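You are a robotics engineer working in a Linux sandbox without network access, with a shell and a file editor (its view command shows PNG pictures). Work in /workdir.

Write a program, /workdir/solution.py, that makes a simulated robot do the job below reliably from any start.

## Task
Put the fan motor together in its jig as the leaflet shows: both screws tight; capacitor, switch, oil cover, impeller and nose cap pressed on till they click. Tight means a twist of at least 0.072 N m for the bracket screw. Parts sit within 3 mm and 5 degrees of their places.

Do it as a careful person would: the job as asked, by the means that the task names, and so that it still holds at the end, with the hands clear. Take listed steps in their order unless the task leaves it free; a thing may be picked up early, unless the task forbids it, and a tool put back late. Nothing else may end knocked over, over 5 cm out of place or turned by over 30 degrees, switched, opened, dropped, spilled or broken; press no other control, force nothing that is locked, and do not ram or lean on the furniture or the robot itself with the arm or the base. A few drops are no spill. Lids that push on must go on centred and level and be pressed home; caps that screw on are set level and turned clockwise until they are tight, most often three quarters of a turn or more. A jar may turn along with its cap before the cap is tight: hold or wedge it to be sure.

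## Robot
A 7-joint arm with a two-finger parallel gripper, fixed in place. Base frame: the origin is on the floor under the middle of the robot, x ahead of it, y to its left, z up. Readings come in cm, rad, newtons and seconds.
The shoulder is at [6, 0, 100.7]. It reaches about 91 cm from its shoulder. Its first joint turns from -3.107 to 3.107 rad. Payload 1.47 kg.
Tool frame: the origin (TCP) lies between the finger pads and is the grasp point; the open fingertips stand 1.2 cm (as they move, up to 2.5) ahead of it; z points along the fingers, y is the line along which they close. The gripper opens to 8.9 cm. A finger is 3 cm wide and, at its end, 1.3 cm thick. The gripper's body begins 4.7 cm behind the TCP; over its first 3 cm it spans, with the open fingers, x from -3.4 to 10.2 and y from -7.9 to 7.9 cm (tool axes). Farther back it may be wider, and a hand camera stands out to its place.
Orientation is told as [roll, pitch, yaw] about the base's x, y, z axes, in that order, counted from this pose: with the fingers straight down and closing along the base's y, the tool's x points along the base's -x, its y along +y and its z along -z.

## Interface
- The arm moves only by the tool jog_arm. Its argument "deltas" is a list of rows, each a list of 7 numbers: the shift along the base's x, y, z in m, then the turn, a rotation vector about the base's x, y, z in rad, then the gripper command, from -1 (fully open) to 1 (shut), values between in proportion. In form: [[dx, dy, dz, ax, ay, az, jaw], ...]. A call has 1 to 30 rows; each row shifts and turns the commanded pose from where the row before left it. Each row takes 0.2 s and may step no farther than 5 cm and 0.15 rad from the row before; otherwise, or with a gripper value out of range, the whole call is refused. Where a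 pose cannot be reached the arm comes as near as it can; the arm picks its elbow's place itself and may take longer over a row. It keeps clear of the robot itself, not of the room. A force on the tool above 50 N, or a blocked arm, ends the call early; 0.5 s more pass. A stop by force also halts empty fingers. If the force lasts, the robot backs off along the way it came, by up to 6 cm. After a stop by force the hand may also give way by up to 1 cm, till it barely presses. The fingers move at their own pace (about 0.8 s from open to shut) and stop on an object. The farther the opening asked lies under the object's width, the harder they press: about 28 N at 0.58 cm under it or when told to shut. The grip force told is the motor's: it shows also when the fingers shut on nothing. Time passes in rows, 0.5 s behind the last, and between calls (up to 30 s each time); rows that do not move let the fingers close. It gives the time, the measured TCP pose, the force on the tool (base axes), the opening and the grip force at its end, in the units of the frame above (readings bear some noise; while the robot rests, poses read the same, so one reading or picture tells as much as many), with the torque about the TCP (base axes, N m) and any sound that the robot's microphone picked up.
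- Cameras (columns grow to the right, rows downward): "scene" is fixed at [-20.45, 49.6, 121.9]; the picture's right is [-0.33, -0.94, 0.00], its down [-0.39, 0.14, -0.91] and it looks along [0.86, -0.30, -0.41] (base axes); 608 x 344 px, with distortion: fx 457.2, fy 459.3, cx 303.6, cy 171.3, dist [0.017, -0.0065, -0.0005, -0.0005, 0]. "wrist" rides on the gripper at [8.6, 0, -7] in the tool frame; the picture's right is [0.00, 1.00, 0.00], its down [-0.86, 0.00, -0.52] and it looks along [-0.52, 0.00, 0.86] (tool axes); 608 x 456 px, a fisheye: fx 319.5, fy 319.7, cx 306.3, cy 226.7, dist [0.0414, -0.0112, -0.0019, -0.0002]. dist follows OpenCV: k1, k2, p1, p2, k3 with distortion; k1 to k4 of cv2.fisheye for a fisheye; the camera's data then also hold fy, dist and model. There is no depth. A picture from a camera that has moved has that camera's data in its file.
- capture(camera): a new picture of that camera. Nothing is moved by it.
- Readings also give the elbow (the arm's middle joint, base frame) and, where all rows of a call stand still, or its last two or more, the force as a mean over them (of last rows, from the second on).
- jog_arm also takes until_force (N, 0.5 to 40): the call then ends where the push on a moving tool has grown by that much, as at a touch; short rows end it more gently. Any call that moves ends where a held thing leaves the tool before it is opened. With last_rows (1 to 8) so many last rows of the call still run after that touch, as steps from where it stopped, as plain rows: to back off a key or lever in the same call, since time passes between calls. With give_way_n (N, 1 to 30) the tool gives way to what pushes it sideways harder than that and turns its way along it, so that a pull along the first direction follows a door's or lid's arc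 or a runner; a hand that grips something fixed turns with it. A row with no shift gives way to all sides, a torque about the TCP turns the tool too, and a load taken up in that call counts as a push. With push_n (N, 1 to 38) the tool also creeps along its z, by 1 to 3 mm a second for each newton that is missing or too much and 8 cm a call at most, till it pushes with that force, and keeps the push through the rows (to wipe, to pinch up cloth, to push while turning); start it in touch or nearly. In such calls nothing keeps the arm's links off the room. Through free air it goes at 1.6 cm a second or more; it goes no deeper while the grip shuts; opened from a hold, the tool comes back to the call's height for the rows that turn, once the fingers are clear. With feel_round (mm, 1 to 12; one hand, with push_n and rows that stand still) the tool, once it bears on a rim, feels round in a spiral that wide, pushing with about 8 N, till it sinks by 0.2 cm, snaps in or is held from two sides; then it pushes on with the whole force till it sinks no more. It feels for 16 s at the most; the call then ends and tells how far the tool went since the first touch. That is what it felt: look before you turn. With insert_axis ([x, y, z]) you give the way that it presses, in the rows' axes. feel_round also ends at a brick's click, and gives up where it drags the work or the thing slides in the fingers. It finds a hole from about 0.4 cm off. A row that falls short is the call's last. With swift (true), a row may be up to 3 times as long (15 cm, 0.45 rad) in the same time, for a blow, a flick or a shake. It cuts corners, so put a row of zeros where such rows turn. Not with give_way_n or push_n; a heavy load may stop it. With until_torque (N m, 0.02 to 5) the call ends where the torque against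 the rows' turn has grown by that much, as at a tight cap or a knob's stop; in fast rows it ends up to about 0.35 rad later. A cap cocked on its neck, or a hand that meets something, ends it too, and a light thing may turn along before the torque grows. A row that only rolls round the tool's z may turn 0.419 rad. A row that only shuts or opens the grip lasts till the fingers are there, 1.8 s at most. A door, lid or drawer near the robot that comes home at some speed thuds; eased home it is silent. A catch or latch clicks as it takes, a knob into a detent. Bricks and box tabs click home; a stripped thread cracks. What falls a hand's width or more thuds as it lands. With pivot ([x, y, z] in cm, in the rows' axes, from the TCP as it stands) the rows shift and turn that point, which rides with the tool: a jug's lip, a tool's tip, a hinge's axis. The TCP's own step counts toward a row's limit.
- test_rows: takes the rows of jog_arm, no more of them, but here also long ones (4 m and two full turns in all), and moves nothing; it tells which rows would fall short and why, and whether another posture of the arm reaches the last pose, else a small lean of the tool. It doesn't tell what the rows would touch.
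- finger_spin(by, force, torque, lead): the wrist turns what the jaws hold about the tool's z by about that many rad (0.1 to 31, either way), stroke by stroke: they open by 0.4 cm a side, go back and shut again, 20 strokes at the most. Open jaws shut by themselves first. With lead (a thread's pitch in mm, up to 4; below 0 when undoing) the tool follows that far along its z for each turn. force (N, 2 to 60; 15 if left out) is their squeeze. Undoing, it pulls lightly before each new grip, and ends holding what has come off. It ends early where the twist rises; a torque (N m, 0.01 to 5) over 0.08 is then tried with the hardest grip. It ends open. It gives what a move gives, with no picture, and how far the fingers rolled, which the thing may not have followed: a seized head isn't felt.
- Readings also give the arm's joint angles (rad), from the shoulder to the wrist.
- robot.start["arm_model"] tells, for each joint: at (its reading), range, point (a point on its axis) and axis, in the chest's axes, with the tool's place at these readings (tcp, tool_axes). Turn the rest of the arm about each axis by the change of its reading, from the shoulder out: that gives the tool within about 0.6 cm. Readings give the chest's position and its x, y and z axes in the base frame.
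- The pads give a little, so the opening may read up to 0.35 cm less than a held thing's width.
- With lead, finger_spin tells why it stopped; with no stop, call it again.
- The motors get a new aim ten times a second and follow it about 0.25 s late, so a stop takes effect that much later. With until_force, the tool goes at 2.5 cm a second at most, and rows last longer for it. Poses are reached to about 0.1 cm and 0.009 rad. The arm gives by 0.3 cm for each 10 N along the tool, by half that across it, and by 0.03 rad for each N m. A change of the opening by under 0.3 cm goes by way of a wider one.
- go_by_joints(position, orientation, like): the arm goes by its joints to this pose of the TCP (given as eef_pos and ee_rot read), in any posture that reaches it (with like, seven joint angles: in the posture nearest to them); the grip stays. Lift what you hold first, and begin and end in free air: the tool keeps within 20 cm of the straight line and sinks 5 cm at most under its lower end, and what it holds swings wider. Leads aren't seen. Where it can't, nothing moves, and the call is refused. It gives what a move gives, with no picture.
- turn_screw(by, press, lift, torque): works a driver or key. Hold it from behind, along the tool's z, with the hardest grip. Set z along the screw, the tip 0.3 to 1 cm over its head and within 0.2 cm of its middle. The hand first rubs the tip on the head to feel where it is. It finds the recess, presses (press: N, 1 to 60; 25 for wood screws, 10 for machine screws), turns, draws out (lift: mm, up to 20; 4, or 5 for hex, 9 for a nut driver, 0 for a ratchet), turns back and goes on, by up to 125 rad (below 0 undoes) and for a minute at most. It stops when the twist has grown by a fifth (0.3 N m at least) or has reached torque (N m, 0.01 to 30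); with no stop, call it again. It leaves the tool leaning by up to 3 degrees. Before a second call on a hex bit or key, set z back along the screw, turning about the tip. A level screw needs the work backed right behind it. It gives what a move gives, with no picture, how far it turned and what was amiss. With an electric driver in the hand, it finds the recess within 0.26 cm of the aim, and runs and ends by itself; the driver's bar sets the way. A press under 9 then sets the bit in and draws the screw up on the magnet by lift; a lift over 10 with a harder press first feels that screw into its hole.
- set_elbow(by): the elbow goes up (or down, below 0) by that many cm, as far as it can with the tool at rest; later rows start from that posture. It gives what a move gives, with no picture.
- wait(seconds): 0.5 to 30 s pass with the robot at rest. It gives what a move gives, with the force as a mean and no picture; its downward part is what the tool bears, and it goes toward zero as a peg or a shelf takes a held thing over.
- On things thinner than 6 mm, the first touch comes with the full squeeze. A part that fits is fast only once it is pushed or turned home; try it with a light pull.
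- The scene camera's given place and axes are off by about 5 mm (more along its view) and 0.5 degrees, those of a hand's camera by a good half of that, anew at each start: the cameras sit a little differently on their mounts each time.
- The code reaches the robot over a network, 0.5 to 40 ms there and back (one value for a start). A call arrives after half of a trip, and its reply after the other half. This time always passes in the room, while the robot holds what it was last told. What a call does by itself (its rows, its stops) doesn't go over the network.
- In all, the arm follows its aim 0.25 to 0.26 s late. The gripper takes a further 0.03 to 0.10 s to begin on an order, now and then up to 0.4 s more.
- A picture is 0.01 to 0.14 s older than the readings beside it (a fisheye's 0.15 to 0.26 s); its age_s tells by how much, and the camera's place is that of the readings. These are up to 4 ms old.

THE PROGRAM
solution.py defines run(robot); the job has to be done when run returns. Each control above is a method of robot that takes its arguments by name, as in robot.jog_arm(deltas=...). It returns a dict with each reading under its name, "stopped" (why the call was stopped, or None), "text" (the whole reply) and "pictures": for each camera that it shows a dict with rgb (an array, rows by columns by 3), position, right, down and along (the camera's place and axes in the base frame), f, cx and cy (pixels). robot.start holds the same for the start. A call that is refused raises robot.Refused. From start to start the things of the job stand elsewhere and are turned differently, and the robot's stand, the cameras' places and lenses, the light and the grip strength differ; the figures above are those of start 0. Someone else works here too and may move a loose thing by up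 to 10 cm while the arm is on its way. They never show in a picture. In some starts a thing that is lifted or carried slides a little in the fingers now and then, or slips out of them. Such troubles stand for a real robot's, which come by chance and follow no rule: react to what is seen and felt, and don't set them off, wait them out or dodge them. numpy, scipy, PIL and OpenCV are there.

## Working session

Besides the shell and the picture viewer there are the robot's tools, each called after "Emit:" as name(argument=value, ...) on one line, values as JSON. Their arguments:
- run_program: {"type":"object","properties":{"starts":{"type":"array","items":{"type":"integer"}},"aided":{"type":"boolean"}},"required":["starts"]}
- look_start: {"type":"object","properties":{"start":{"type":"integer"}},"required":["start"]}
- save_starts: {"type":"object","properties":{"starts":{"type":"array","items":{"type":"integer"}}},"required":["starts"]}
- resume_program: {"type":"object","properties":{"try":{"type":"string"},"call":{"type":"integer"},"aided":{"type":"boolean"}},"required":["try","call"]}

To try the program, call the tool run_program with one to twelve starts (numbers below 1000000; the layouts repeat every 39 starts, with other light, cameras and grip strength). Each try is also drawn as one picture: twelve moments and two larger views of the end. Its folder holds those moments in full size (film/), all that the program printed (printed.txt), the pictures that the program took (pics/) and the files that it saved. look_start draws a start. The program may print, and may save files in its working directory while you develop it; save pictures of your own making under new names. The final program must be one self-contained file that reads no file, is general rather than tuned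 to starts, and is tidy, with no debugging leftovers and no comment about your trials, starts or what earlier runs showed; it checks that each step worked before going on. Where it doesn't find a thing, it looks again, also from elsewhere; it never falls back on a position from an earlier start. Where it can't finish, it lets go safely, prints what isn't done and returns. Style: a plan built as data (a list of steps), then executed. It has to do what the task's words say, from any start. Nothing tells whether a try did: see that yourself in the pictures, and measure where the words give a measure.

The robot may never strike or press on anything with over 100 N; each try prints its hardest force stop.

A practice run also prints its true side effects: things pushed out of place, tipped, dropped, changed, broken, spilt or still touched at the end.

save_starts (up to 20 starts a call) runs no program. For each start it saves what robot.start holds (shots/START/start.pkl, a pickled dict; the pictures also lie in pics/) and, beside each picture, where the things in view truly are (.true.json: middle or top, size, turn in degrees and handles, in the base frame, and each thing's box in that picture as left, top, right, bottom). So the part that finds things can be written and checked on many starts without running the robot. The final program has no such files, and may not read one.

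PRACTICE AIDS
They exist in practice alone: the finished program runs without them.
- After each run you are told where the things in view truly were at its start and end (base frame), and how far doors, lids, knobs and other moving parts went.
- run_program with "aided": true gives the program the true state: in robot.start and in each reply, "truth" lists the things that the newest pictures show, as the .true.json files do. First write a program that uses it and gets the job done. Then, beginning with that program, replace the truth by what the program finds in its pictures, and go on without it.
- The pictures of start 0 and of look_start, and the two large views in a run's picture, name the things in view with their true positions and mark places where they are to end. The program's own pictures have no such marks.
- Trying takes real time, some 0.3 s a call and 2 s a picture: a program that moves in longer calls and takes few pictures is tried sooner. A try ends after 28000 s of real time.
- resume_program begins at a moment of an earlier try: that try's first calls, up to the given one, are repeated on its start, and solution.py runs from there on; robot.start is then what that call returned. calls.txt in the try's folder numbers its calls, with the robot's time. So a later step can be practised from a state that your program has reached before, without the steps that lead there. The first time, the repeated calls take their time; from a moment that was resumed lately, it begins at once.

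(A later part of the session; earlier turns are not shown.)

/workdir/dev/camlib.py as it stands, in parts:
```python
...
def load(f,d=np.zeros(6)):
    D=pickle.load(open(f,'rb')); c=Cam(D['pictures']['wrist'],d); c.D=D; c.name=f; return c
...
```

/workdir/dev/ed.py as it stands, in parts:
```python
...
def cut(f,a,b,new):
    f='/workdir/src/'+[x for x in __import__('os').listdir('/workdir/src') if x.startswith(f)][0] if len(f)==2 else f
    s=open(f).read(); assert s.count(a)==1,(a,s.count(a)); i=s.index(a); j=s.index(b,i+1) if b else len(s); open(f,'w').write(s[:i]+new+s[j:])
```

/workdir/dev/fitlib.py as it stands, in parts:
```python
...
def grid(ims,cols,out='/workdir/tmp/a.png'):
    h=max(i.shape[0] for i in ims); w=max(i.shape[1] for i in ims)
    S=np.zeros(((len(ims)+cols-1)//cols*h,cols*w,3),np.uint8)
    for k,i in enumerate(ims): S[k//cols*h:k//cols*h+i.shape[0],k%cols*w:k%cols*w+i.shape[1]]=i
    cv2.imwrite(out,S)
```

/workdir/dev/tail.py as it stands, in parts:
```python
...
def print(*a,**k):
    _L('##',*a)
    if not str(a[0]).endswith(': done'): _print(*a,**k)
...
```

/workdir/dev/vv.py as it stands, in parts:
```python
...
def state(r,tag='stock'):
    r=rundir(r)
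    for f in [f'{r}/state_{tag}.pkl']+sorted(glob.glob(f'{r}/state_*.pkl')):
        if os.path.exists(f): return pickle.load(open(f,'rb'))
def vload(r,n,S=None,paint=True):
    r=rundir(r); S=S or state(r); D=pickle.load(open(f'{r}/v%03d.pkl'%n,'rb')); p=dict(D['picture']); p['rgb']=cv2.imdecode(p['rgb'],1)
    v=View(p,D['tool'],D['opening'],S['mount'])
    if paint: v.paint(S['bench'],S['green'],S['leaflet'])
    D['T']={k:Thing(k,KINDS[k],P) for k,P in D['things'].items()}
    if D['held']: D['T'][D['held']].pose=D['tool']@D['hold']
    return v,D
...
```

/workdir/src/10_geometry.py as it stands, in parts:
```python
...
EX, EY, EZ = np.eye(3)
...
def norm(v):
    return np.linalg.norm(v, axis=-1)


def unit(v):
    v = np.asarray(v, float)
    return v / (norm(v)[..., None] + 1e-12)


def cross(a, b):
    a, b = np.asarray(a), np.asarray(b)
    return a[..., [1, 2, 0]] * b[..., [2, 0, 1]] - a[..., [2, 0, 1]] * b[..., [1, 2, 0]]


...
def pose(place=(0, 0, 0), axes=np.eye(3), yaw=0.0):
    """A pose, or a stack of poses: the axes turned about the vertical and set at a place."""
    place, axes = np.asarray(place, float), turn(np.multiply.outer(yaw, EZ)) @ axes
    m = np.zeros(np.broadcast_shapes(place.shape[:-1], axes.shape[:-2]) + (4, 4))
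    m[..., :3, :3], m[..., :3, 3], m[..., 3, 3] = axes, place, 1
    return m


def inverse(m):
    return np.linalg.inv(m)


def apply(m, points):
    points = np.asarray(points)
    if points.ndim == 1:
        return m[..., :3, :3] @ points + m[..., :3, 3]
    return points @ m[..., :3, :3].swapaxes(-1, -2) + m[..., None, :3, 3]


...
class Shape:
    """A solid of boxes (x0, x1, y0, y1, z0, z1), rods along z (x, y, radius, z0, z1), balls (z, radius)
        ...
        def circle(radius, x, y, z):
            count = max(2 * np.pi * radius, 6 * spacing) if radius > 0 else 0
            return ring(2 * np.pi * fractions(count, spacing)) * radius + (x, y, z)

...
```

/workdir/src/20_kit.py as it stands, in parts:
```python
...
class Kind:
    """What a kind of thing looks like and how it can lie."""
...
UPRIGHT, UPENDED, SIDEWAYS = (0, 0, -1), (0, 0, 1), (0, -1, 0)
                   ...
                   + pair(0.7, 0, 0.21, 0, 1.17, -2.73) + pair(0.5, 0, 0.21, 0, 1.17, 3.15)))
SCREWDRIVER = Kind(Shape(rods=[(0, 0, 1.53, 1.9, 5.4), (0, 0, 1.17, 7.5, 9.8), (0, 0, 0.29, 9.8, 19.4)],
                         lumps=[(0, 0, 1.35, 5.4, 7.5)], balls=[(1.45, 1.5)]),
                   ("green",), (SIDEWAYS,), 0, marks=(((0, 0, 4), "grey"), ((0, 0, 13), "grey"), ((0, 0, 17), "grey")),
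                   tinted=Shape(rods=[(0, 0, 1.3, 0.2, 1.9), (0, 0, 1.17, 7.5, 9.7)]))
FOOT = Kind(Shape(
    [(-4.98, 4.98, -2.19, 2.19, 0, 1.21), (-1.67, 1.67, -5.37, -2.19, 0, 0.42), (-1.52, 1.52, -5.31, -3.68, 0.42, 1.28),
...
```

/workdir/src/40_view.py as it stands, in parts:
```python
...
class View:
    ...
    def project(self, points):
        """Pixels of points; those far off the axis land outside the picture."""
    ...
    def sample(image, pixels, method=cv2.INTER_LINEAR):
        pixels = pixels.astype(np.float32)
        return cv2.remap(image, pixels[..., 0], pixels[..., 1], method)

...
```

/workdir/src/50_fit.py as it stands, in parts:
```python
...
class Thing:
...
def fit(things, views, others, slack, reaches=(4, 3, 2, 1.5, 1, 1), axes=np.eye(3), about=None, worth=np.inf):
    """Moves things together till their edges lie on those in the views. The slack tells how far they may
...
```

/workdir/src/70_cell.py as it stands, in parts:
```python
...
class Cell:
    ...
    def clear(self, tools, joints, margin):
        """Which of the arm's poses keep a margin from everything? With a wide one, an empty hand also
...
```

View /workdir/tmp/a.png

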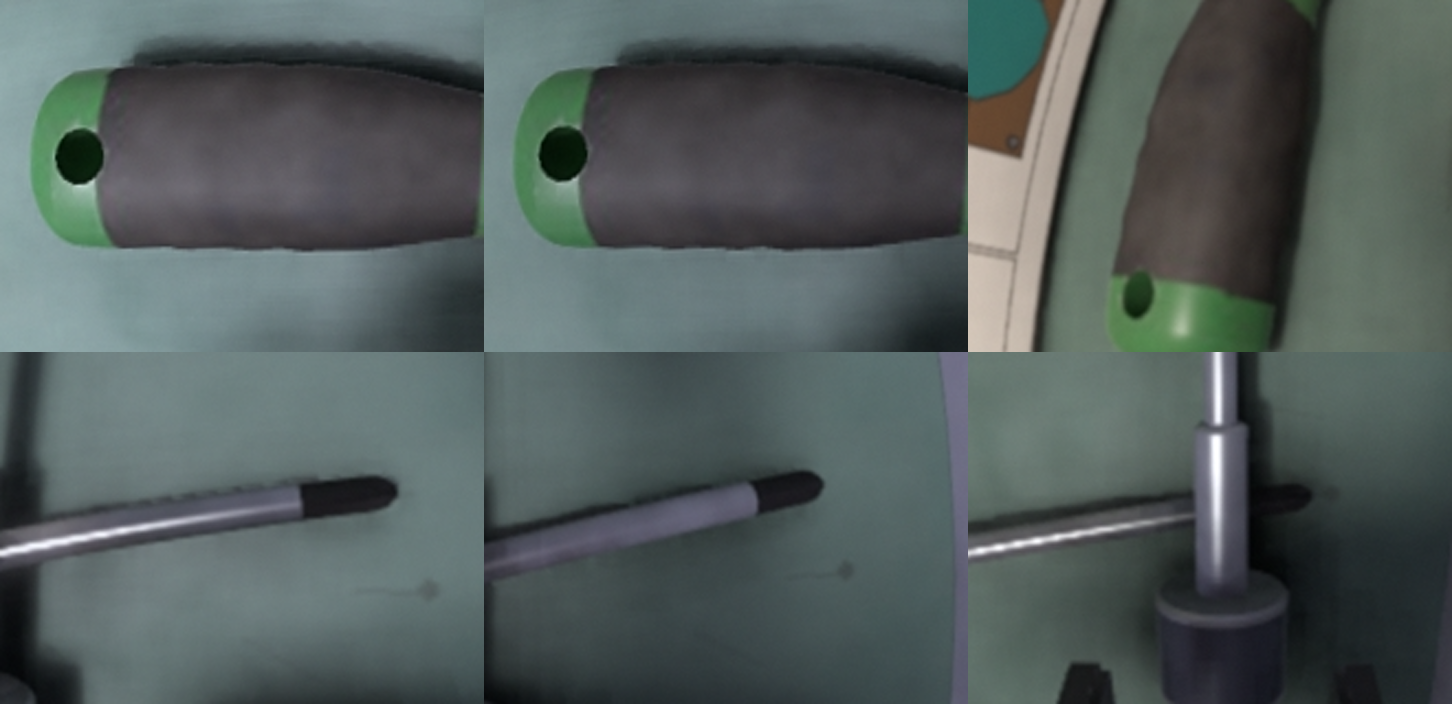

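```bash
cd /workdir; cat src/50*.py | head -150; cat dev/vv.py; cat dev/ed.py
```

```text
# ---------------------------------------------------------------- fitting shapes to pictures

@dataclass(eq=False)
class Thing:
    name: str
    kind: Kind
    pose: np.ndarray = None
    outline: tuple = None       # its edges as one picture showed them, to be looked for in place of its kind's

    @property
    def middle(self):
        return apply(self.pose, self.kind.middle)


def visible_edges(thing, view, others):
    """Points on the edges of a thing that a view should show, and their directions, in the thing's axes."""
    if thing.outline:
        return thing.outline
    distance = norm(thing.middle - view.eye)
    spacing = next((s for s in (0.12, 0.2, 0.35) if s > distance / 110 * min(2, 0.6 + thing.kind.size / 5)), 0.6)
    points, tangents, out = thing.kind.shape.edges(apply(inverse(thing.pose), view.eye), spacing)
    placed = apply(thing.pose, points + 0.03 * out)
    kept = view.unhidden(placed, [other for other in others if other is not thing])
    return points[kept], tangents[kept]


def pulls(place, edges, view, reach):
    """Edge points in the room, their offsets in the picture, the offsets' weights and slopes."""
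    points = apply(place, edges[0])
    offset, weight, slope = view.nearest_edges(points, edges[1] @ place[:3, :3].T, reach)
    weight *= np.where(points[:, 2] < TABLE + 0.1, 0.25, 1) / (1 + (2 * offset / reach) ** 2)
    return points, offset, weight, slope


def traced(thing, view, others):
    """A thing's edges, set right on those in a view."""
    points, tangents = edges = visible_edges(thing, view, others)
    if not len(points):
        return None
    _, offset, weight, slope = pulls(thing.pose, edges, view, 5)
    points = points + (slope * (offset / norm(slope) ** 2)[:, None]) @ thing.pose[:3, :3]
    return points[weight > 0.05], tangents[weight > 0.05]


def fit(things, views, others, slack, reaches=(4, 3, 2, 1.5, 1, 1), axes=np.eye(3), about=None, worth=np.inf):
    """Moves things together till their edges lie on those in the views. The slack tells how far they may
    be off along and about the axes; a view is worth so many separate readings at most.
    Returns the share of their edges that the views bear out."""
    about, moved = things[0].middle if about is None else about, np.zeros(6)
    basis = np.kron(np.eye(2), axes)
    stiffness = np.diag(1 / np.maximum(slack, 1e-4) ** 2)
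    found = shown = 0
    for round_, reach in enumerate(reaches):
        if round_ % 3 == 0:
            seen = [(thing, view, visible_edges(thing, view, others)) for thing in things for view in views]
        normal, pull, found, shown = stiffness.copy(), -stiffness @ moved, 0, 0
        for thing, view, edges in seen:
            if len(edges[0]):
                points, offset, weight, slope = pulls(thing.pose, edges, view, reach)
                rows = np.c_[slope, cross(points - about, slope)] @ basis
                counted = weight / (reach ** 2 + 2 * weight.sum() / worth)
                normal += rows.T @ (rows * counted[:, None])
                pull += rows.T @ (counted * offset)
                found += weight.sum()
                shown += np.where(points[:, 2] < TABLE + 0.1, 0.25, 1).sum()
        step = np.linalg.solve(normal, pull)
        moved += step
        for thing in things:
            thing.pose = nudged(thing.pose, basis @ step, about)
        about = about + axes @ step[:3]
    return found / (shown + 5)


def calibrate(fixtures, views, others, mount, reaches):
    """Fits the fixtures and the camera's place on its mount together. Returns that place."""
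    size = 6 + 3 * len(fixtures)
    for reach in reaches:
        normal, pull = np.eye(size) * 10, np.zeros(size)
        for view, (index, thing) in product(views, enumerate(fixtures)):
            edges = visible_edges(thing, view, others)
            if len(edges[0]) and norm(thing.middle - view.eye) < 45:
                points, offset, weight, slope = pulls(thing.pose, edges, view, reach)
                rows, axes = np.zeros((len(points), size)), view.pose[:3, :3]
                rows[:, :6] = -np.c_[slope @ axes, cross(points - view.eye, slope) @ axes]
                rows[:, 6 + 3 * index:9 + 3 * index] = np.c_[slope[:, :2], cross(points - thing.middle, slope)[:, 2]]
                normal += rows.T @ (rows * weight[:, None])
                pull += rows.T @ (weight * offset)
        step = np.linalg.solve(normal, pull)
        mount = mount @ pose(step[:3], turn(step[3:6]))
        for view in views:
            view.pose = view.nominal @ mount
        for thing, (x, y, yaw) in zip(fixtures, step[6:].reshape(-1, 3)):
            thing.pose = nudged(thing.pose, np.array([x, y, 0, 0, 0, yaw]), thing.middle)
    return mount


def find_bench(views, middle, half, cell, yaws):
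    """Where the wooden fixtures stand on the green bench, near a place: the jig's pose and how well it fits."""
    def sheet(extent):
        steps = np.arange(-extent, extent + cell / 2, cell)
        return lattice(steps, steps, [0]).reshape(len(steps), len(steps), 3)

    maps = []
    for height in (1.2, 0):
        total, count = 0, 1e-3
        for view in views:
            logs, seen = view.flatten(view.logs, sheet(half + 36) + (*middle[:2], TABLE + height))
            red, blue = logs[..., 1], logs[..., 2]
            if height:
                match = ((red - blue - 0.35) / 0.2).clip(0, 1) * ((red - 0.05) / 0.1).clip(0, 1)
            else:
                match = ((-red - blue - 0.1) / 0.1).clip(0, 1) * (-red / 0.05).clip(0, 1)
            total, count = total + seen * (2 * match - 1), count + seen
        maps.append((total / count).astype(np.float32))
    found = []
    for yaw in yaws:
        u, v, _ = (sheet(36) @ turn(yaw * EZ)).transpose(2, 0, 1)
        off = np.min([np.maximum(np.abs(u - x) - kind.shape.boxes[0, 0, 1], np.abs(v - y) - kind.shape.boxes[0, 1, 1])
                      for kind, (x, y) in FIXTURES.values()], 0)
        beyond, near = np.maximum(u - 30, -11 - v), (u > -25) & (v < 22)
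        patterns = [(off < 0, (off > 0.5) & (off < 4)), (near & (beyond < 0) & (off > 1), near & (beyond > 0) & (beyond < 6))]
        score = sum(cv2.matchTemplate(image, (yes / yes.sum() - no / no.sum()).astype(np.float32), cv2.TM_CCORR)
                    for image, (yes, no) in zip(maps, patterns))
        place = np.array(np.unravel_index(score.argmax(), score.shape)) * cell - half + middle[:2]
        found.append((pose((*place, TABLE), yaw=yaw), score.max()))
    return max(found, key=lambda entry: entry[1])


def bench_green(views, bench):
    """The bench top's own brightness and hue in the views."""
    spots = apply(bench, lattice(np.arange(-28, 29), np.arange(-10, 23), [0]))[None]
    return np.median(np.concatenate([logs[clear > 0.99] for logs, clear in (v.flatten(v.logs, spots) for v in views)]), 0)


def find_leaflet(views, bench, green):
    """The line v = a + b u along which the leaflet's foot meets the bench, and the u of its middle."""
    u, v = np.arange(-33, 30.1, 0.5), np.arange(14, 36, 0.1)
    spots, rise = apply(bench, lattice(u, v, [0])).reshape(len(u), len(v), 3), 0
    for view in views:
        logs, clear = view.flatten(view.logs, spots)
        paper = (norm(logs[..., 1:] - green[1:]) / 0.15).clip(0, 1)
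        rise += sum(np.roll(paper, -k, 1) - np.roll(paper, k, 1) for k in (1, 3, 5)) * np.roll(clear, -5, 1) * clear
    lines = lattice(np.arange(20, 30, 0.1), np.arange(-0.12, 0.12, 0.005))
    rows = ((lines[:, :1] + lines[:, 1:] * u - v[0]) / 0.1).round().astype(int)
    along = rise[np.arange(len(u)), rows]
    best = along.sum(1).argmax()
    under = np.convolve((along[best] / np.median(along[best])).clip(0, 1), np.ones(85), "valid")
    return (*lines[best], u[42 + under.argmax()])
exec(open('/workdir/dev/lib.py').read())
KINDS={**LOOSE,**{n:k for n,(k,_) in FIXTURES.items()}}
def rundir(r):
    return r if os.path.isdir(r) else sorted(glob.glob(f'/workdir/runs/{r}*'))[-1]
def state(r,tag='stock'):
    r=rundir(r)
    for f in [f'{r}/state_{tag}.pkl']+sorted(glob.glob(f'{r}/state_*.pkl')):
        if os.path.exists(f): return pickle.load(open(f,'rb'))
def vload(r,n,S=None,paint=True):
    r=rundir(r); S=S or state(r); D=pickle.load(open(f'{r}/v%03d.pkl'%n,'rb')); p=dict(D['picture']); p['rgb']=cv2.imdecode(p['rgb'],1)
    v=View(p,D['tool'],D['opening'],S['mount'])
    if paint: v.paint(S['bench'],S['green'],S['leaflet'])
    D['T']={k:Thing(k,KINDS[k],P) for k,P in D['things'].items()}
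    if D['held']: D['T'][D['held']].pose=D['tool']@D['hold']
    return v,D
def crop(v,centre,r,size=400,things=(),others=(),raw=True):
    c=v.project(np.asarray(centre,float)); r=int(r*320/norm(centre-v.eye)); k=size/(2*r)
    M=np.array([[k,0,size/2-k*c[0]],[0,k,size/2-k*c[1]]]); im=cv2.warpAffine(v.rgb,M,(size,size),flags=cv2.INTER_CUBIC); r0=im.copy()
    for t,col in zip(things,[(255,0,255),(0,255,255),(255,255,0),(0,255,0)]*4):
        P=visible_edges(t,v,[o for o in others if o.name!=t.name])[0]
        if len(P):
            for p in v.project(apply(t.pose,P))@M[:,:2].T+M[:,2]: cv2.circle(im,tuple(p.round().astype(int).tolist()),1,col,-1)
    return [r0,im] if raw else [im]
if __name__=='__main__':
    # vv.py run n:name[:radius] ...
    ims=[]; size=int(os.environ.get('SZ',320))
    for a in sys.argv[2:]:
        n,*rest=a.split(':'); v,D=vload(sys.argv[1],int(n),paint=False)
        if not rest: ims.append(cv2.resize(v.rgb,(size,size*3//4),interpolation=cv2.INTER_AREA)); continue
        th=[t for k,t in D['T'].items() if k.startswith(rest[0])][0]
        ims+=crop(v,th.middle,float(rest[1]) if len(rest)>1 else 1.5*th.kind.size,size,[th],D['T'].values(),raw=not os.environ.get('NORAW'))
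    grid(ims,int(os.environ.get('COLS',4)))
def sub(f,a,b,n=1):
    f='/workdir/src/'+[x for x in __import__('os').listdir('/workdir/src') if x.startswith(f)][0] if len(f)==2 else f
    s=open(f).read(); assert s.count(a)>=1,(f,a); assert n==0 or s.count(a)==n,(f,a,s.count(a)); open(f,'w').write(s.replace(a,b))
def cut(f,a,b,new):
    f='/workdir/src/'+[x for x in __import__('os').listdir('/workdir/src') if x.startswith(f)][0] if len(f)==2 else f
    s=open(f).read(); assert s.count(a)==1,(a,s.count(a)); i=s.index(a); j=s.index(b,i+1) if b else len(s); open(f,'w').write(s[:i]+new+s[j:])
```

```bash
cd /workdir; cat src/55*.py; cat dev/fake.py
```

```text
# ---------------------------------------------------------------- finding things

def colour_volume(kind, views, known, bench, area):
    """How much the views agree on a kind's colours in the cells over an area (u0, u1, v0, v1) of the bench."""
    cell = np.array([0.2, 0.2, max(0.25, (min(2 * kind.size, 9) + 2.5) / 16)])
    corner = np.array([area[0], area[2], cell[2] / 2])
    coarse = np.ceil([(area[1] - area[0]) / 0.8, (area[3] - area[2]) / 0.8]).astype(int)
    sheet = lattice(np.arange(coarse[0]) * 0.8 + 0.3, np.arange(coarse[1]) * 0.8 + 0.3, [0]).reshape(*coarse, 3) + corner
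    total = np.zeros((16, 4 * coarse[0], 4 * coarse[1], 2), np.float32)
    for view in views:
        unexplained = view.clear.copy()
        for thing in known:
            shape = thing.kind.shape
            details = shape if thing.kind.colours else Shape(rods=[*shape.rods, *[(*b[:3], b[4], b[4]) for b in shape.bores]])
            view.blot(unexplained, thing.pose, details.pieces, 3)
        own = sum(view.colours[name] for name in kind.colours)
        weight = unexplained * (0.35 + 0.65 * (own + view.colours["bench"]).clip(0, 1))
        if "grey" in kind.colours or kind is SCREW:
            weight *= 1 - 0.7 * view.beyond
        image = np.dstack([own * weight, weight + 0.15 * (view.clear - unexplained)])
        for level, layer in enumerate(total):
            points = apply(bench, sheet + EZ * level * cell[2])
            near = cv2.resize((30 / norm(points - view.eye)).astype(np.float32) ** 2, None, fx=4, fy=4)
            layer += view.sample(image, cv2.resize(view.project(points).astype(np.float32), None, fx=4, fy=4)) * near[..., None]
    volume = np.pad(np.moveaxis(total[..., 0] / (total[..., 1] + 0.15), 0, 2) ** 2, 1)
    return volume, pose(-corner / cell + 1.5, np.diag(1 / cell)) @ inverse(bench)


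def likely_poses(kind, volume, to_cells, ground, chance, count, usual):
    """Poses in which a thing fills a coloured blob of the volume, resting in its usual way or in any way."""
    inside, outside = kind.probes

    def values(poses, points):
        index = apply((to_cells @ poses).astype(np.float32), points).astype(np.int32)
        return volume[tuple(index[..., i].clip(0, volume.shape[i] - 1) for i in range(3))].mean(1)

    def judged(axes, places):
        poses = pose(places - axes @ kind.middle, axes)
        poses[:, 2, 3] -= ground.headroom(poses, inside * 0.9 + kind.middle * 0.1) - 0.04 * kind.size
        return poses, (values(poses, inside) - 0.8 * values(poses, outside)) * ground.before_leaflet(apply(poses, kind.middle))

    draws = 2500 if usual else 6000
    weights = volume.ravel() ** 3
    cells = np.flatnonzero(weights >= 1e-3 * weights.max())
    weights = weights[cells].astype(float) + 1e-12
    cells = np.transpose(np.unravel_index(chance.choice(cells, draws, p=weights / weights.sum()), volume.shape))
    rests = np.array([shortest_turn(down, -EZ) for down in kind.downs[:1 if usual else None]])
    leans = chance.normal(0, 0.4, (draws, 3)) * (chance.random((draws, 1)) < 0.25 * (not usual))
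    axes = turn(np.outer(chance.uniform(0, 2 * np.pi, draws), EZ) + leans) @ rests[chance.integers(len(rests), size=draws)]
    offsets = (axes @ (chance.choice(inside, draws) - kind.middle)[..., None])[..., 0]
    poses, scores = judged(axes, apply(inverse(to_cells), cells + 0.5) - offsets * chance.random((draws, 1)) ** 0.3)
    for spread, keep in ((1, 60), (0.7, 40), (0.5, 30), (0.3, 20), (0.2, 20)):
        best = distinct(kind, poses, scores, keep)
        poses, scores, brood = poses[best], scores[best], np.repeat(poses[best], 24, 0)
        twists = chance.normal(0, 0.25 * spread, (len(brood), 3))
        twists[::1 if usual else 2, :2] = 0
        shifts = chance.normal(0, spread * (0.15 + 0.08 * kind.size), (len(brood), 3))
        young, their = judged(turn(twists) @ brood[:, :3, :3], apply(brood, kind.middle) + shifts)
        poses, scores = np.r_[poses, young], np.r_[scores, their]
    best = distinct(kind, poses, scores, count)
    return poses[best][scores[best] > 0.4 * scores.max()]


def distinct(kind, poses, scores, count):
    """The best poses that differ from each other, and only a few from any one place."""
    middles, left, chosen = apply(poses, kind.middle), scores.copy(), []
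    crowd = np.zeros(len(poses))
    while len(chosen) < count and left.max() > -1:
        best = left.argmax()
        chosen.append(best)
        away = norm(middles - middles[best])
        alike = np.abs(poses[:, :3, 2] @ poses[best, :3, 2]) > 0.93
        if kind.folds:
            alike &= np.abs(poses[:, :3, 0] @ poses[best, :3, 0]) > 0.93
        crowd += away < kind.size
        left[(alike & (away < 0.3 + 0.25 * kind.size)) | (crowd >= max(3, count / 4))] = -9
    return np.array(chosen)


def colour_match(thing, views, others):
    """How well the views show a thing's colours on it, and other colours round it."""
    kind, others = thing.kind, [other for other in others if other is not thing]
    inside, outside = kind.probes
    spots = np.r_[inside[:70] * 0.9 + kind.middle * 0.1, outside, np.reshape([spot for spot, _ in kind.marks], (-1, 3))]
    group = np.r_[[0] * 70, [1] * len(outside), 2 + np.arange(len(kind.marks))].astype(int)
    total, count = np.zeros(group.max() + 1), np.full(group.max() + 1, 1e-3)
    for view in views:
        eye = apply(inverse(thing.pose), view.eye)
        free = ~kind.shape.hides(spots + 2 * kind.size * unit(spots - eye), eye)
        shown = view.unhidden(apply(thing.pose, spots), others)
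        shown = shown[free[shown] | (group[shown] != 1)]
        if len(shown):
            pixels = view.project(apply(thing.pose, spots[shown]))[None]
            own = sum(view.sample(view.colours[name], pixels)[0] for name in kind.colours)
            marked = [view.sample(view.colours[name], pixels)[0] for _, name in kind.marks]
            counts = view.sample(view.clear, pixels)[0] * (1 - 0.8 * (kind is SCREW) * view.sample(view.beyond, pixels)[0])
            np.add.at(total, group[shown], np.choose(group[shown], [own, own, *marked]) * counts)
            np.add.at(count, group[shown], counts)
    doubt = np.r_[0, 0, [0.5] * len(kind.marks)]
    body, around, *marks = (total + 0.5 * doubt) / (count + doubt)
    return (0.6 * body + 0.4 * np.mean(marks or body)) * (1 - 0.8 * around)


def best_views(thing, views, count=6):
    """The nearest views that have the thing in the picture."""
    showing = [v for v in views if v.sample(v.clear, v.project(thing.middle)[None, None])[0, 0] > 0.9]
    return sorted(showing, key=lambda view: norm(view.eye - thing.middle))[:count]


def resting_poses(thing, ground):
    """The poses near a thing's own in which it lies at rest on a level face."""
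    kind, down = thing.kind, -thing.pose[2, :3]
    spins = np.arange(0, 360, 360 // kind.folds) * DEG if kind.folds else [np.arctan2(down[0], -down[1])]
    downs = np.array([turn(EZ * spin) @ unit(d) for d in kind.downs for spin in spins])
    downs = np.unique(np.r_[downs, -downs if kind.reversible else downs].round(5) + 0, axis=0)
    for near in downs[downs @ down > np.cos(0.2 + 0.2 / kind.size)]:
        righting = turn_between(np.eye(3), shortest_turn(thing.pose[:3, :3] @ near, -EZ))
        flat = nudged(thing.pose, np.r_[0, 0, 0, righting], thing.middle)
        lowest = apply(flat, kind.shape.skin(0.1))[:, 2].min()
        level = min((TABLE, TABLE + ground.height_at(thing.middle)), key=lambda z: abs(z - lowest))
        if abs(level - lowest) < 0.4 + 0.1 * kind.size:
            yield shifted(flat, EZ * (level - lowest))


def propped(thing, others, ground):
    """Is there anything that a thing could lean on?"""
    points = apply(thing.pose, thing.kind.shape.skin(0.3))
    near = [apply(other.pose, other.kind.shape.skin(0.3)) for other in others
            if norm(other.middle - thing.middle) < other.kind.size + thing.kind.size]
    touching = near and np.isfinite(cKDTree(points).query(np.concatenate(near), distance_upper_bound=0.4)[0]).any()
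    return touching or not ground.before_leaflet(points).all()


def settle(thing, views, others, ground, reaches=(3, 2, 2, 1.5, 1, 1), level=False):
    """Fits a loose thing to the views, at rest on its support where they allow it. Returns how well it fits."""
    kind, views, others = thing.kind, best_views(thing, views), [other for other in others if other is not thing]
    share = fit([thing], views, others, (0.5, 0.5, 0.3, 0, 0, 0.3) if level else (0.5, 0.5, 0.3, 0.25, 0.25, 0.3), reaches)
    trials = [(share * (0.88 if kind is not SCREW and propped(thing, others, ground) else 0.55), thing.pose)]
    for place in resting_poses(thing, ground):
        flat = Thing(thing.name, kind, place)
        trials.append((fit([flat], views, others, (0.5, 0.5, 0, 0, 0, 0.3), (3, 1.5, 1)) + 0.05, flat.pose))
    share, thing.pose = max(trials, key=first)
    sunk = ground.headroom(thing.pose, kind.probes[0] * 0.7 + kind.middle * 0.3)
    odd = kind.downs[0] == UPRIGHT and not kind.reversible and thing.pose[2, 2] < -0.5
    possible = -0.3 < sunk < 0.4 + 0.3 * kind.size and ground.before_leaflet(thing.pose[:3, 3] if kind is SCREW else thing.middle)
    return share * colour_match(thing, views, others) * (1 if possible else 0.4) * (1 - 0.15 * odd)


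def find(name, kind, views, known, ground, area, chance):
    """The candidates for a thing in an area of the bench, the best first, with how well they fit."""
    volume, to_cells = colour_volume(kind, views, known, ground.bench, area)
    found = []
    for usual, count in ((True, 3), (False, 5)):
        for place in likely_poses(kind, volume, to_cells, ground, chance, count * (2 if kind is SCREW else 1), usual):
            variants = [0 * EZ]
            if kind.folds == 1:
                variants.append(np.pi * EZ)
            elif not kind.reversible and not (usual and kind.downs[0] == UPRIGHT):
                variants.append(np.pi * EY)
            if kind is SWITCH:
                variants += [np.pi / 2 * EY, -np.pi / 2 * EY]
            for variant in variants:
                thing = Thing(name, kind, place @ pose(kind.middle, turn(variant)) @ pose(-kind.middle))
                found.append((settle(thing, views, known, ground, level=usual), thing))
    for attempt in range(12):
        found.sort(key=first, reverse=True)
        if not found or found[0][0] > 0.45:
            break
        near = found[attempt % min(3, len(found))][1]
        shake = chance.normal(0, [0.1 + 0.06 * kind.size] * 3 + [0.15] * 3)
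        thing = Thing(name, kind, nudged(near.pose, shake, near.middle))
        found.append((settle(thing, views, known, ground), thing))
    return sorted(found, key=first, reverse=True)
# kinematic dry run of the whole plan from a saved stock: fake.py run|layout
exec(open('/workdir/dev/lib.py').read())
use('vv')
def stock(a):
    if '_' in a: return state(a)
    s=int(a); B,st,out=survey(s); T=dict(pickle.load(open(f'/workdir/tmp/det{s}.pkl','rb')))
    return dict(start=st,bench=T['jig'],leaflet=pickle.load(open(f'/workdir/tmp/leaf{s}.pkl','rb'))[0],things=T)
LINE=[]
class Rb:
    class Refused(Exception): pass
    def __init__(s,st):
        s.start=dict(st); s.ch=Chain(st); s.q=np.array(st['joint angles']); s.T=toolof(st); s.w=8.85; s.n=0
    def rep(s,stop=None):
        s.n+=1
        return {'eef_pos':s.T[:3,3],'ee_rot':Rotation.from_matrix(s.T[:3,:3]@Arm.READINGS).as_euler('xyz'),'joint angles':s.q,'gripper_width':s.w,'text':'','stopped':stop}
    def wait(s,**k): return s.rep()
    def go_by_joints(s,position,orientation,like):
        s.T=pose(position,Rotation.from_euler('xyz',orientation).as_matrix()@Arm.READINGS); s.q=np.array(like); return s.rep()
    def jog_arm(s,deltas,**k):
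        for d in deltas: s.T=pose(s.T[:3,3]+np.array(d[:3])*100,turn(d[3:6])@s.T[:3,:3])
        (q,),(ok,)=s.ch.solve(s.T[None],s.q)
        if not ok: LINE.append('jog!%s %s from %s'%(q.round(2),[f.name for f in __import__('traceback').extract_stack()[-7:-2]],s.q.round(2)))
        s.q=q; s.w=max(4.45*(1-d[6])-.05,s.obj if d[6]==1 else 0); return s.rep()
def dry(a):
    S=stock(a); r=Rb(S['start']); A=Assembly(r); c=A.cell; h=A.hands; t0=time.time()
    c.room=Relief.of_room(S['bench'],c.arm.chain.shoulder,S['leaflet']); c.things={n:Thing(n,KINDS[n],p) for n,p in S['things'].items()}
    class V:
        def __init__(s): s.eye=(c.arm.tool@LENS)[:3,3]
    c.view=V; c.gone=lambda *a:False; h.check_hold=lambda *a:True; globals()['fit']=lambda *a,**k:1; globals()['traced']=lambda *a:None
    c.examine=lambda t:bool(c.look_round(t.middle,17+.6*t.kind.size,without=[t]))
    pk=h.pick
    def pick(t,tr):
        r.obj=tr.grips.width; tl=[np.copysign(np.arccos(-(p@tr.grip)[2,2].clip(-1,1)),(p@tr.grip)[2,0])/DEG for p in tr.poses]
        far=norm((tr.poses[1]-c.bench)[:2,3])>7
        if far or tr.cost>2.5: LINE.append('%s%s c%.1f t%.0f/%.0f g%.2f/%.2f'%(t.name[:4],'>spare'*int(far),tr.cost,*tl,tr.fits[0].gap+10*tr.fits[0].aside+100*tr.grips.endwise,tr.fits[1].gap))
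        pk(t,tr)
    h.pick=pick
    def sd(place,opening): c.travel(shifted(place,2*EZ)@inverse(c.hold)); c.arm.jog(place@inverse(c.hold)); h.let_go(opening)
    h.set_down=sd
    h.lower=lambda path,step:[c.arm.jog(p@inverse(c.hold)) for p in path]
    def finish(step):
        t=c.things[step.part]; t.pose=shifted(t.pose,-EZ*step.drop); c.look_round(t.middle,19,without=[t,*c.fitted]); c.fitted.append(t)
        if step.finish=='click': h.press(t,step,A.seat(step))
        return True
    A.finish=finish
    nl=c.next_leg
    def next_leg(g):
        x=nl(g)
        if x[1]<1 or not x[2]: LINE.append('m'*(x[1]<1)+'hub'*(not x[2]))
        return x
    c.next_leg=next_leg
    globals()['print']=lambda *a:LINE.append('##'+str(a[0]))
    c.leave_door(); c.survey()
    for st in PLAN:
        try: A.carry_out(st)
        except Trouble as e: LINE.append('STOP '+str(e)); break
    A.stand_clear()
    L=[x for i,x in enumerate(LINE) if i==0 or LINE[i-1]!=x]
    sys.stdout.write('%s %.0fs %s\n'%(a,time.time()-t0,' | '.join(L)[:600]))
def cellat(run,n,srun=None):
    S=state(srun or run); r=Rb(S['start']); r.obj=0; A=Assembly(r); c=A.cell
    D=pickle.load(open(rundir(run)+'/v%03d.pkl'%n,'rb')); c.room=Relief.of_room(S['bench'],c.arm.chain.shoulder,S['leaflet']); c.things={k:Thing(k,KINDS[k],p) for k,p in D['things'].items()}
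    c.fitted=[c.things[k] for k in D['fitted']]; r.T=D['tool']; r.q=r.ch.solve(r.T[None])[0][0]; c.arm.reply=r.rep(); c.arm.aim=r.T; return A,c,r,S
def links(c,q):
    P=c.arm.chain.forward(q[None])[1][0]; return ' '.join(str(apply(inverse(c.bench),P[i]).round(1)) for i in (3,5,6))
if __name__=='__main__': dry(sys.argv[1])
```

```bash
cd /workdir; cat > tmp/sd3.py <<'E'
exec(open('/workdir/dev/vv.py').read().rsplit("\nif __name__",1)[0])
rows=[]
for run in ('043_start42','042_start45'):
    S=state(run); V=[]
    for f in sorted(glob.glob(f'runs/{run}/v*.pkl'))[1:]:
        n=int(f[-7:-4]); D=pickle.load(open(f,'rb')); P=S['things']['screwdriver']; eye=np.array(D['picture']['position']); al=np.array(D['picture']['along'])
        m=apply(P,10*EZ)
        if min(unit(apply(P,z*EZ)-eye)@al for z in (0,20))>.72 and norm(m-eye)<32:
            V.append((norm(m-eye),n)); tr=[t for t in D['truth'] if 'screwd' in t['name']] or tr
    V=sorted(V)[:8]; views=[vload(run,n,S,False)[0] for _,n in V]; print(V)
    th=Thing('s',SCREWDRIVER,P); print(fit([th],views,[],(.5,.5,.2,.05,.05,.05),(5,4,3,2,2,1.5,1,1)))
    t=tr[0]; print(t, apply(inverse(th.pose),t['centre']), th.pose[:3,2], th.pose[2,3])
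    P=th.pose
    for v in views[:2]:
        ax=P[:3,2]; side=unit(cross(v.eye-apply(P,10*EZ),ax)); zs=np.arange(-1,22,1/60); rs=np.arange(-2,2,1/60)
        im=v.sample(v.rgb,v.project(P[:3,3]+zs[None,:,None]*ax+rs[:,None,None]*side),cv2.INTER_CUBIC)
        for z in range(0,22): cv2.line(im,((z+1)*60,0),((z+1)*60,22),(255,255,0),1); cv2.putText(im,str(z),((z+1)*60+2,14),0,.45,(255,255,0))
        for r in (-1.5,-1,-.5,0,.5,1,1.5):
            for x in range(0,1380,60): cv2.circle(im,(x,int((r+2)*60)),1,(255,0,255),-1)
        rows.append(im)
grid(rows,1)
E
python tmp/sd3.py
```

```text
[(np.float64(27.128635963525156), 7), (np.float64(29.072998407776225), 8), (np.float64(29.125216192441606), 17), (np.float64(29.44737542013237), 118)]
0.2797905987171086
{'name': 'green cross screwdriver', 'centre': [64.5, 31.7, 75.5], 'size': [20.4, 3.4, 3.1], 'yaw': -45.0, 'tilt': 0, 'foot_top_z': [74.0, 77.1], 'handles': [[60.5, 35.7, 75.5]]} [ 0.147 -0.052 10.375] [ 0.699 -0.713 -0.047] 76.04332000194728
[(np.float64(18.69262147212959), 90), (np.float64(19.074997821393254), 17), (np.float64(22.726813573498642), 18), (np.float64(27.18920054043043), 7), (np.float64(28.708034169775893), 8), (np.float64(31.4908178896538), 101)]
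0.3260201882189653
{'name': 'green cross screwdriver', 'centre': [71.4, 39.7, 75.5], 'size': [20.4, 3.4, 3.1], 'yaw': -49.0, 'tilt': 0, 'foot_top_z': [74.0, 77.1], 'handles': [[67.7, 43.9, 75.5]]} [ 0.11  -0.006 10.437] [ 0.66  -0.751 -0.031] 75.82632660568898
```

View /workdir/tmp/a.png

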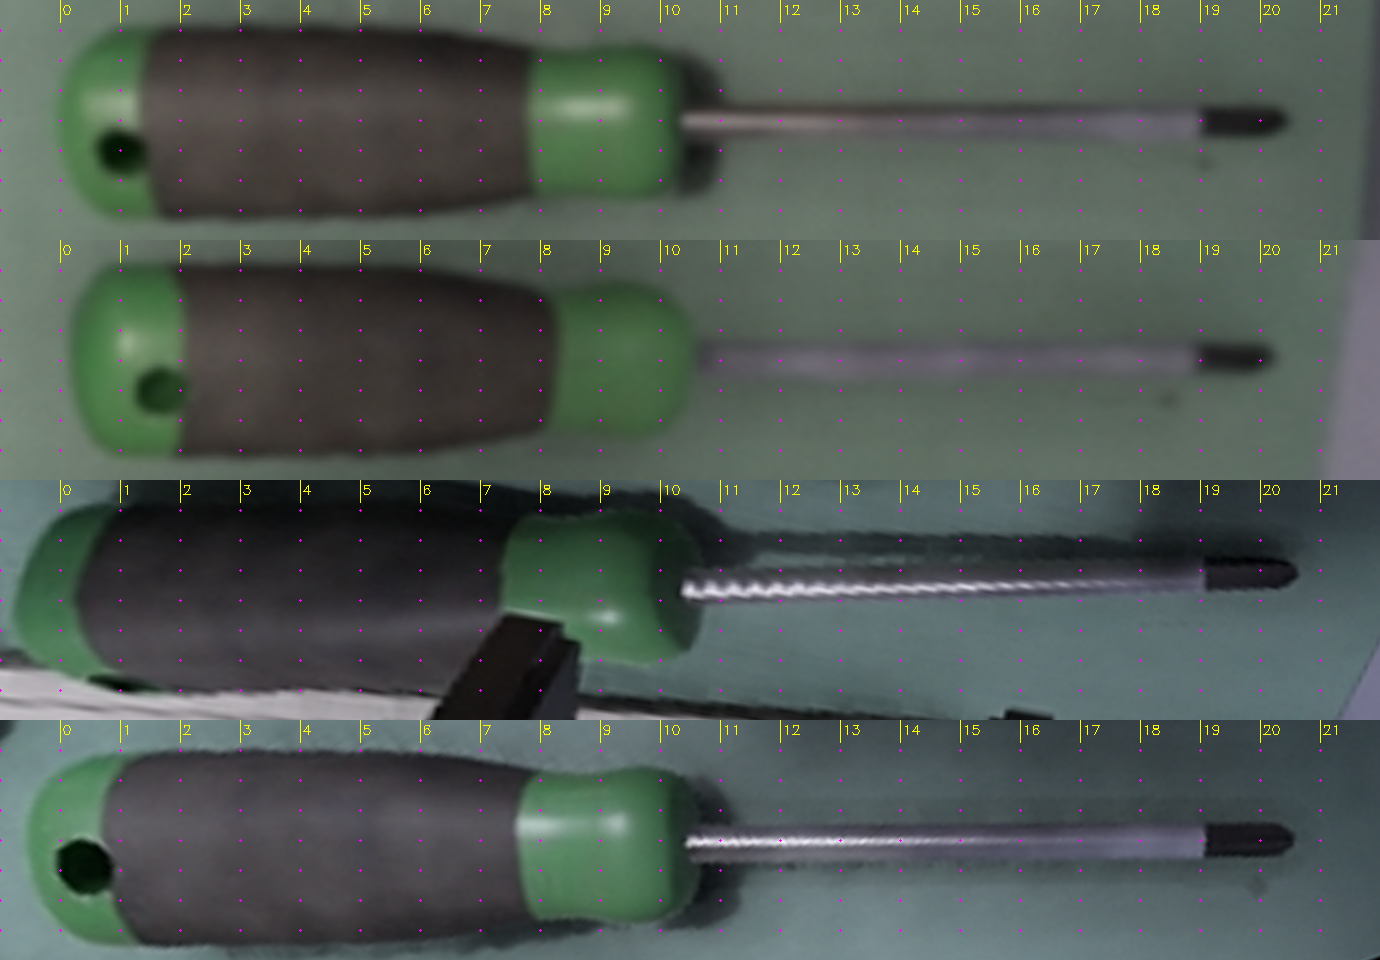

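```bash
cd /workdir
cat > tmp/e1.py <<'E'
exec(open('/workdir/dev/ed.py').read())
cut('20','SCREWDRIVER = Kind(','FOOT = Kind(','''SCREWDRIVER = Kind(Shape(rods=[(0, 0, 1.52, 1.75, 5.9), (0, 0, 1.19, 7.9, 10), (0, 0, 0.27, 10, 19), (0, 0, 0.27, 19, 20.1)],
                         lumps=[(0, 0, 1.33, 5.9, 7.9)], balls=[(1.45, 1.5), (20.13, 0.27)]),
                   ("green",), (SIDEWAYS,), 0, marks=(((0, 0, 4), "grey"), ((0, 0, 13), "grey"), ((0, 0, 17), "grey")),
                   tinted=Shape(rods=[(0, 0, 1.3, 0.2, 1.7), (0, 0, 1.19, 8, 10.1)]))
DRIVER_TIP = 20.4 * EZ
''')
E
python tmp/e1.py; sed -i 's/print(fit(\[th\],views,\[\],(.5,.5,.2,.05,.05,.05),(5,4,3,2,2,1.5,1,1)))/th.pose=next(resting_poses(th,Relief(S["bench"],S["leaflet"]))); print(fit([th],views,[],(.5,.5,0,0,0,.05),(5,4,3,2,2,1.5,1,1)))/' tmp/sd3.py; python tmp/sd3.py
```

```text
[(np.float64(27.128635963525156), 7), (np.float64(29.072998407776225), 8), (np.float64(29.125216192441606), 17), (np.float64(29.44737542013237), 118)]
0.2927976029642512
{'name': 'green cross screwdriver', 'centre': [64.5, 31.7, 75.5], 'size': [20.4, 3.4, 3.1], 'yaw': -45.0, 'tilt': 0, 'foot_top_z': [74.0, 77.1], 'handles': [[60.5, 35.7, 75.5]]} [ 0.177 -0.019 10.354] [ 0.699 -0.715  0.   ] 75.51918152759441
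[(np.float64(18.69262147212959), 90), (np.float64(19.074997821393254), 17), (np.float64(22.726813573498642), 18), (np.float64(27.18920054043043), 7), (np.float64(28.708034169775893), 8), (np.float64(31.4908178896538), 101)]
0.28388470648468245
{'name': 'green cross screwdriver', 'centre': [71.4, 39.7, 75.5], 'size': [20.4, 3.4, 3.1], 'yaw': -49.0, 'tilt': 0, 'foot_top_z': [74.0, 77.1], 'handles': [[67.7, 43.9, 75.5]]} [ 0.122 -0.019 10.407] [ 0.658 -0.753 -0.   ] 75.51921105498502
```

View /workdir/tmp/a.png

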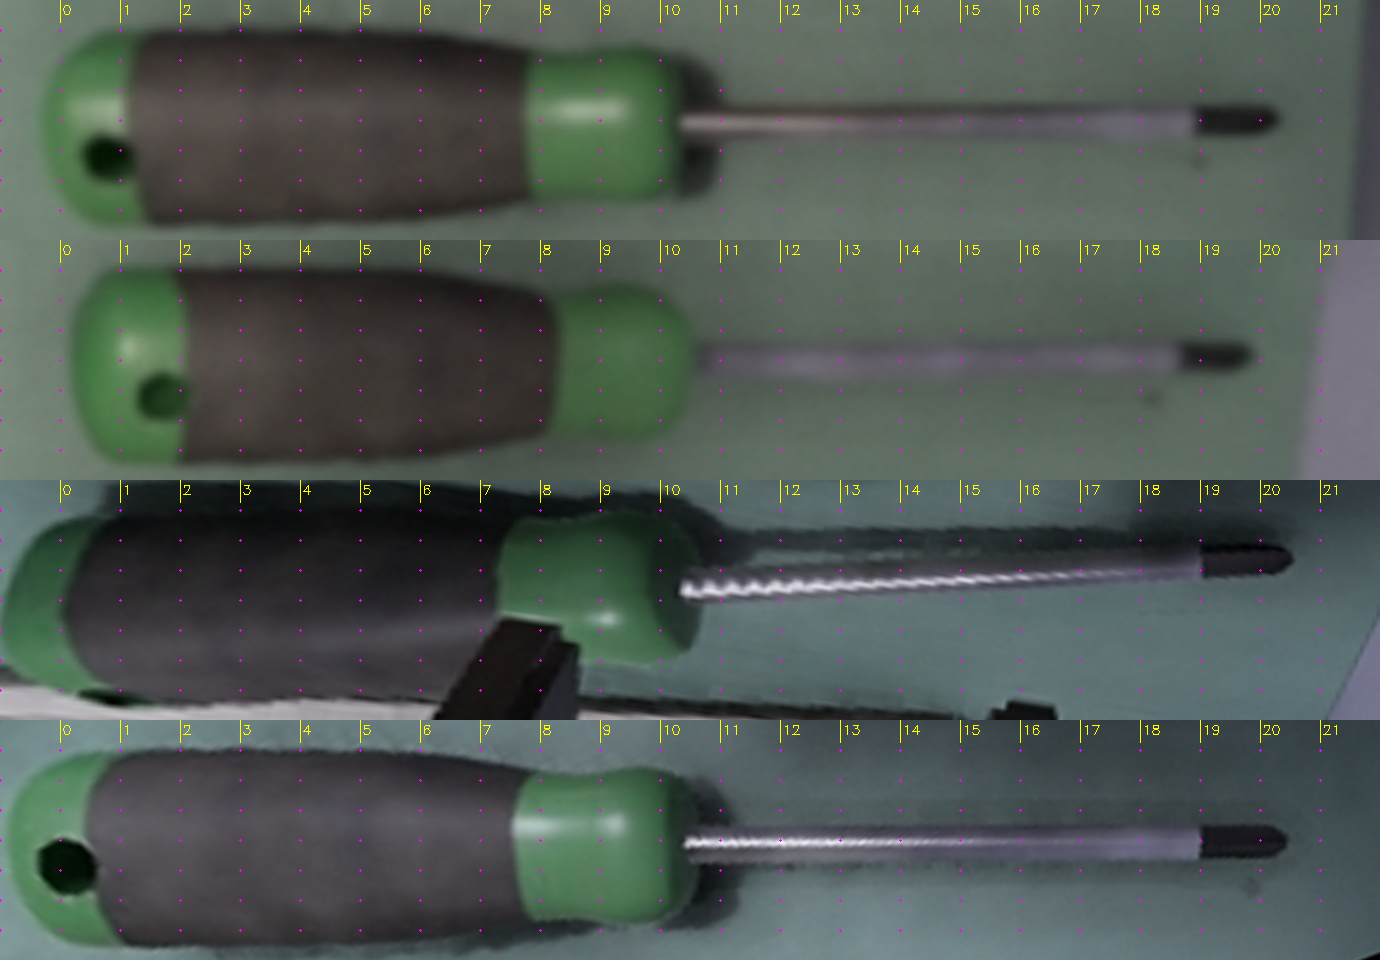

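```bash
cd /workdir; cat > tmp/sd4.py <<'E'
exec(open('/workdir/dev/vv.py').read().rsplit("\nif __name__",1)[0])
from scipy.optimize import least_squares
for run in ('043_start42','042_start45','043_start41','043_start7'):
    S=state(run); P=S['things']['screwdriver']; P=P if P[2,1]>0 else P; obs={0:[],1:[]}
    for f in sorted(glob.glob(f'runs/{run}/v*.pkl'))[1:]:
        n=int(f[-7:-4]); D=pickle.load(open(f,'rb')); eye=np.array(D['picture']['position']); al=np.array(D['picture']['along']); v=None
        tr=[t for t in D['truth'] if 'screwd' in t['name']]
        if tr: T=tr[0]
        for k,p in enumerate((apply(P,19.7*EZ)-.3*EZ,apply(P,1.1*EZ)+1.45*EZ)):
            if unit(p-eye)@al>.75 and norm(p-eye)<34 and (k==0 or unit(eye-p)[2]>.75):
                v=v or vload(run,n,S,False)[0]; c=v.project(p); r=int(1.3*320/norm(p-eye)); x,y=c.round().astype(int)
                if not(r<x<608-r and r<y<400-r) or v.clear[y-r:y+r,x-r:x+r].min()<1: continue
                g=cv2.GaussianBlur(v.rgb[y-r:y+r,x-r:x+r].astype(np.float32)[...,0 if k else slice(None)].reshape(2*r,2*r,-1).mean(-1),(0,0),.7)
                m=(g<g.min()+.3*(np.median(g)-g.min())).astype(np.uint8); n_,L,st,ce=cv2.connectedComponentsWithStats(m); i=L.flat[g.argmin()]
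                obs[k].append((v,ce[i]+(x-r,y-r),n))
    B=inverse(S['bench']); out=[]
    for k,O in obs.items():
        if len(O)<2: continue
        r=least_squares(lambda p:np.concatenate([v.project(p)-c for v,c,_ in O]),apply(P,(19.7,1.1)[k]*EZ),loss='cauchy',f_scale=.7)
        print(run,k,len(O),apply(B,r.x).round(2),norm(r.fun.reshape(-1,2)).round(1)); out.append(r.x)
    print('  truth',apply(B,T['centre']).round(2),T['yaw'],apply(B,T['handles'][0]).round(2),T['foot_top_z'], norm((out[0]-out[-1])[:2]))
E
python tmp/sd4.py
```

```text
043_start42 0 6 [27.6  18.87  0.38] [1.5 1.4 0.3 1.4 0.4 8. ]
043_start42 1 9 [ 9.38 19.26  3.18] [0.4 0.4 1.  0.6 3.4 0.3 1.3 0.8 1.3]
  truth [18.24 19.01  1.5 ] -45.0 [12.58 19.01  1.5 ] [74.0, 77.1] 18.22239889526663
042_start45 0 9 [26.86 18.9   0.36] [0.6 2.4 2.  1.3 3.1 2.6 3.7 2.8 1.2]
042_start45 1 6 [ 8.66 20.4   3.18] [0.3 1.3 1.  0.1 0.  0.2]
  truth [17.44 19.57  1.5 ] -49.0 [11.85 19.92  1.5 ] [74.0, 77.1] 18.257053523169393
043_start41 0 8 [26.07 18.26  0.57] [0.8 1.8 0.7 0.5 5.  0.2 0.1 0.4]
043_start41 1 8 [ 7.94 20.44  3.34] [1.9 0.9 0.5 2.  0.4 0.4 0.8 1.5]
  truth [16.83 19.36  1.5 ] -51.0 [11.17 19.92  1.5 ] [74.0, 77.1] 18.260783934239058
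043_start7 0 24 [25.6  17.66  0.48] [0.2 1.6 0.8 2.3 3.  3.6 2.9 0.4 1.  0.2 1.6 0.4 1.3 0.2 1.1 0.1 0.2 0.3 1.2 0.4 2.4 0.3 0.3 0.1]
043_start7 1 27 [ 7.32 17.69  3.24] [0.3 0.8 0.5 0.3 0.2 0.2 0.6 0.5 0.8 0.6 0.1 0.2 0.4 0.7 0.6 0.7 0.6 0.2 0.3 0.4 0.1 0.6 0.1 0.4 0.5 0.4 2.1]
  truth [16.15 17.59  1.5 ] -44.0 [10.49 17.45  1.5 ] [74.0, 77.1] 18.282589559788136
```

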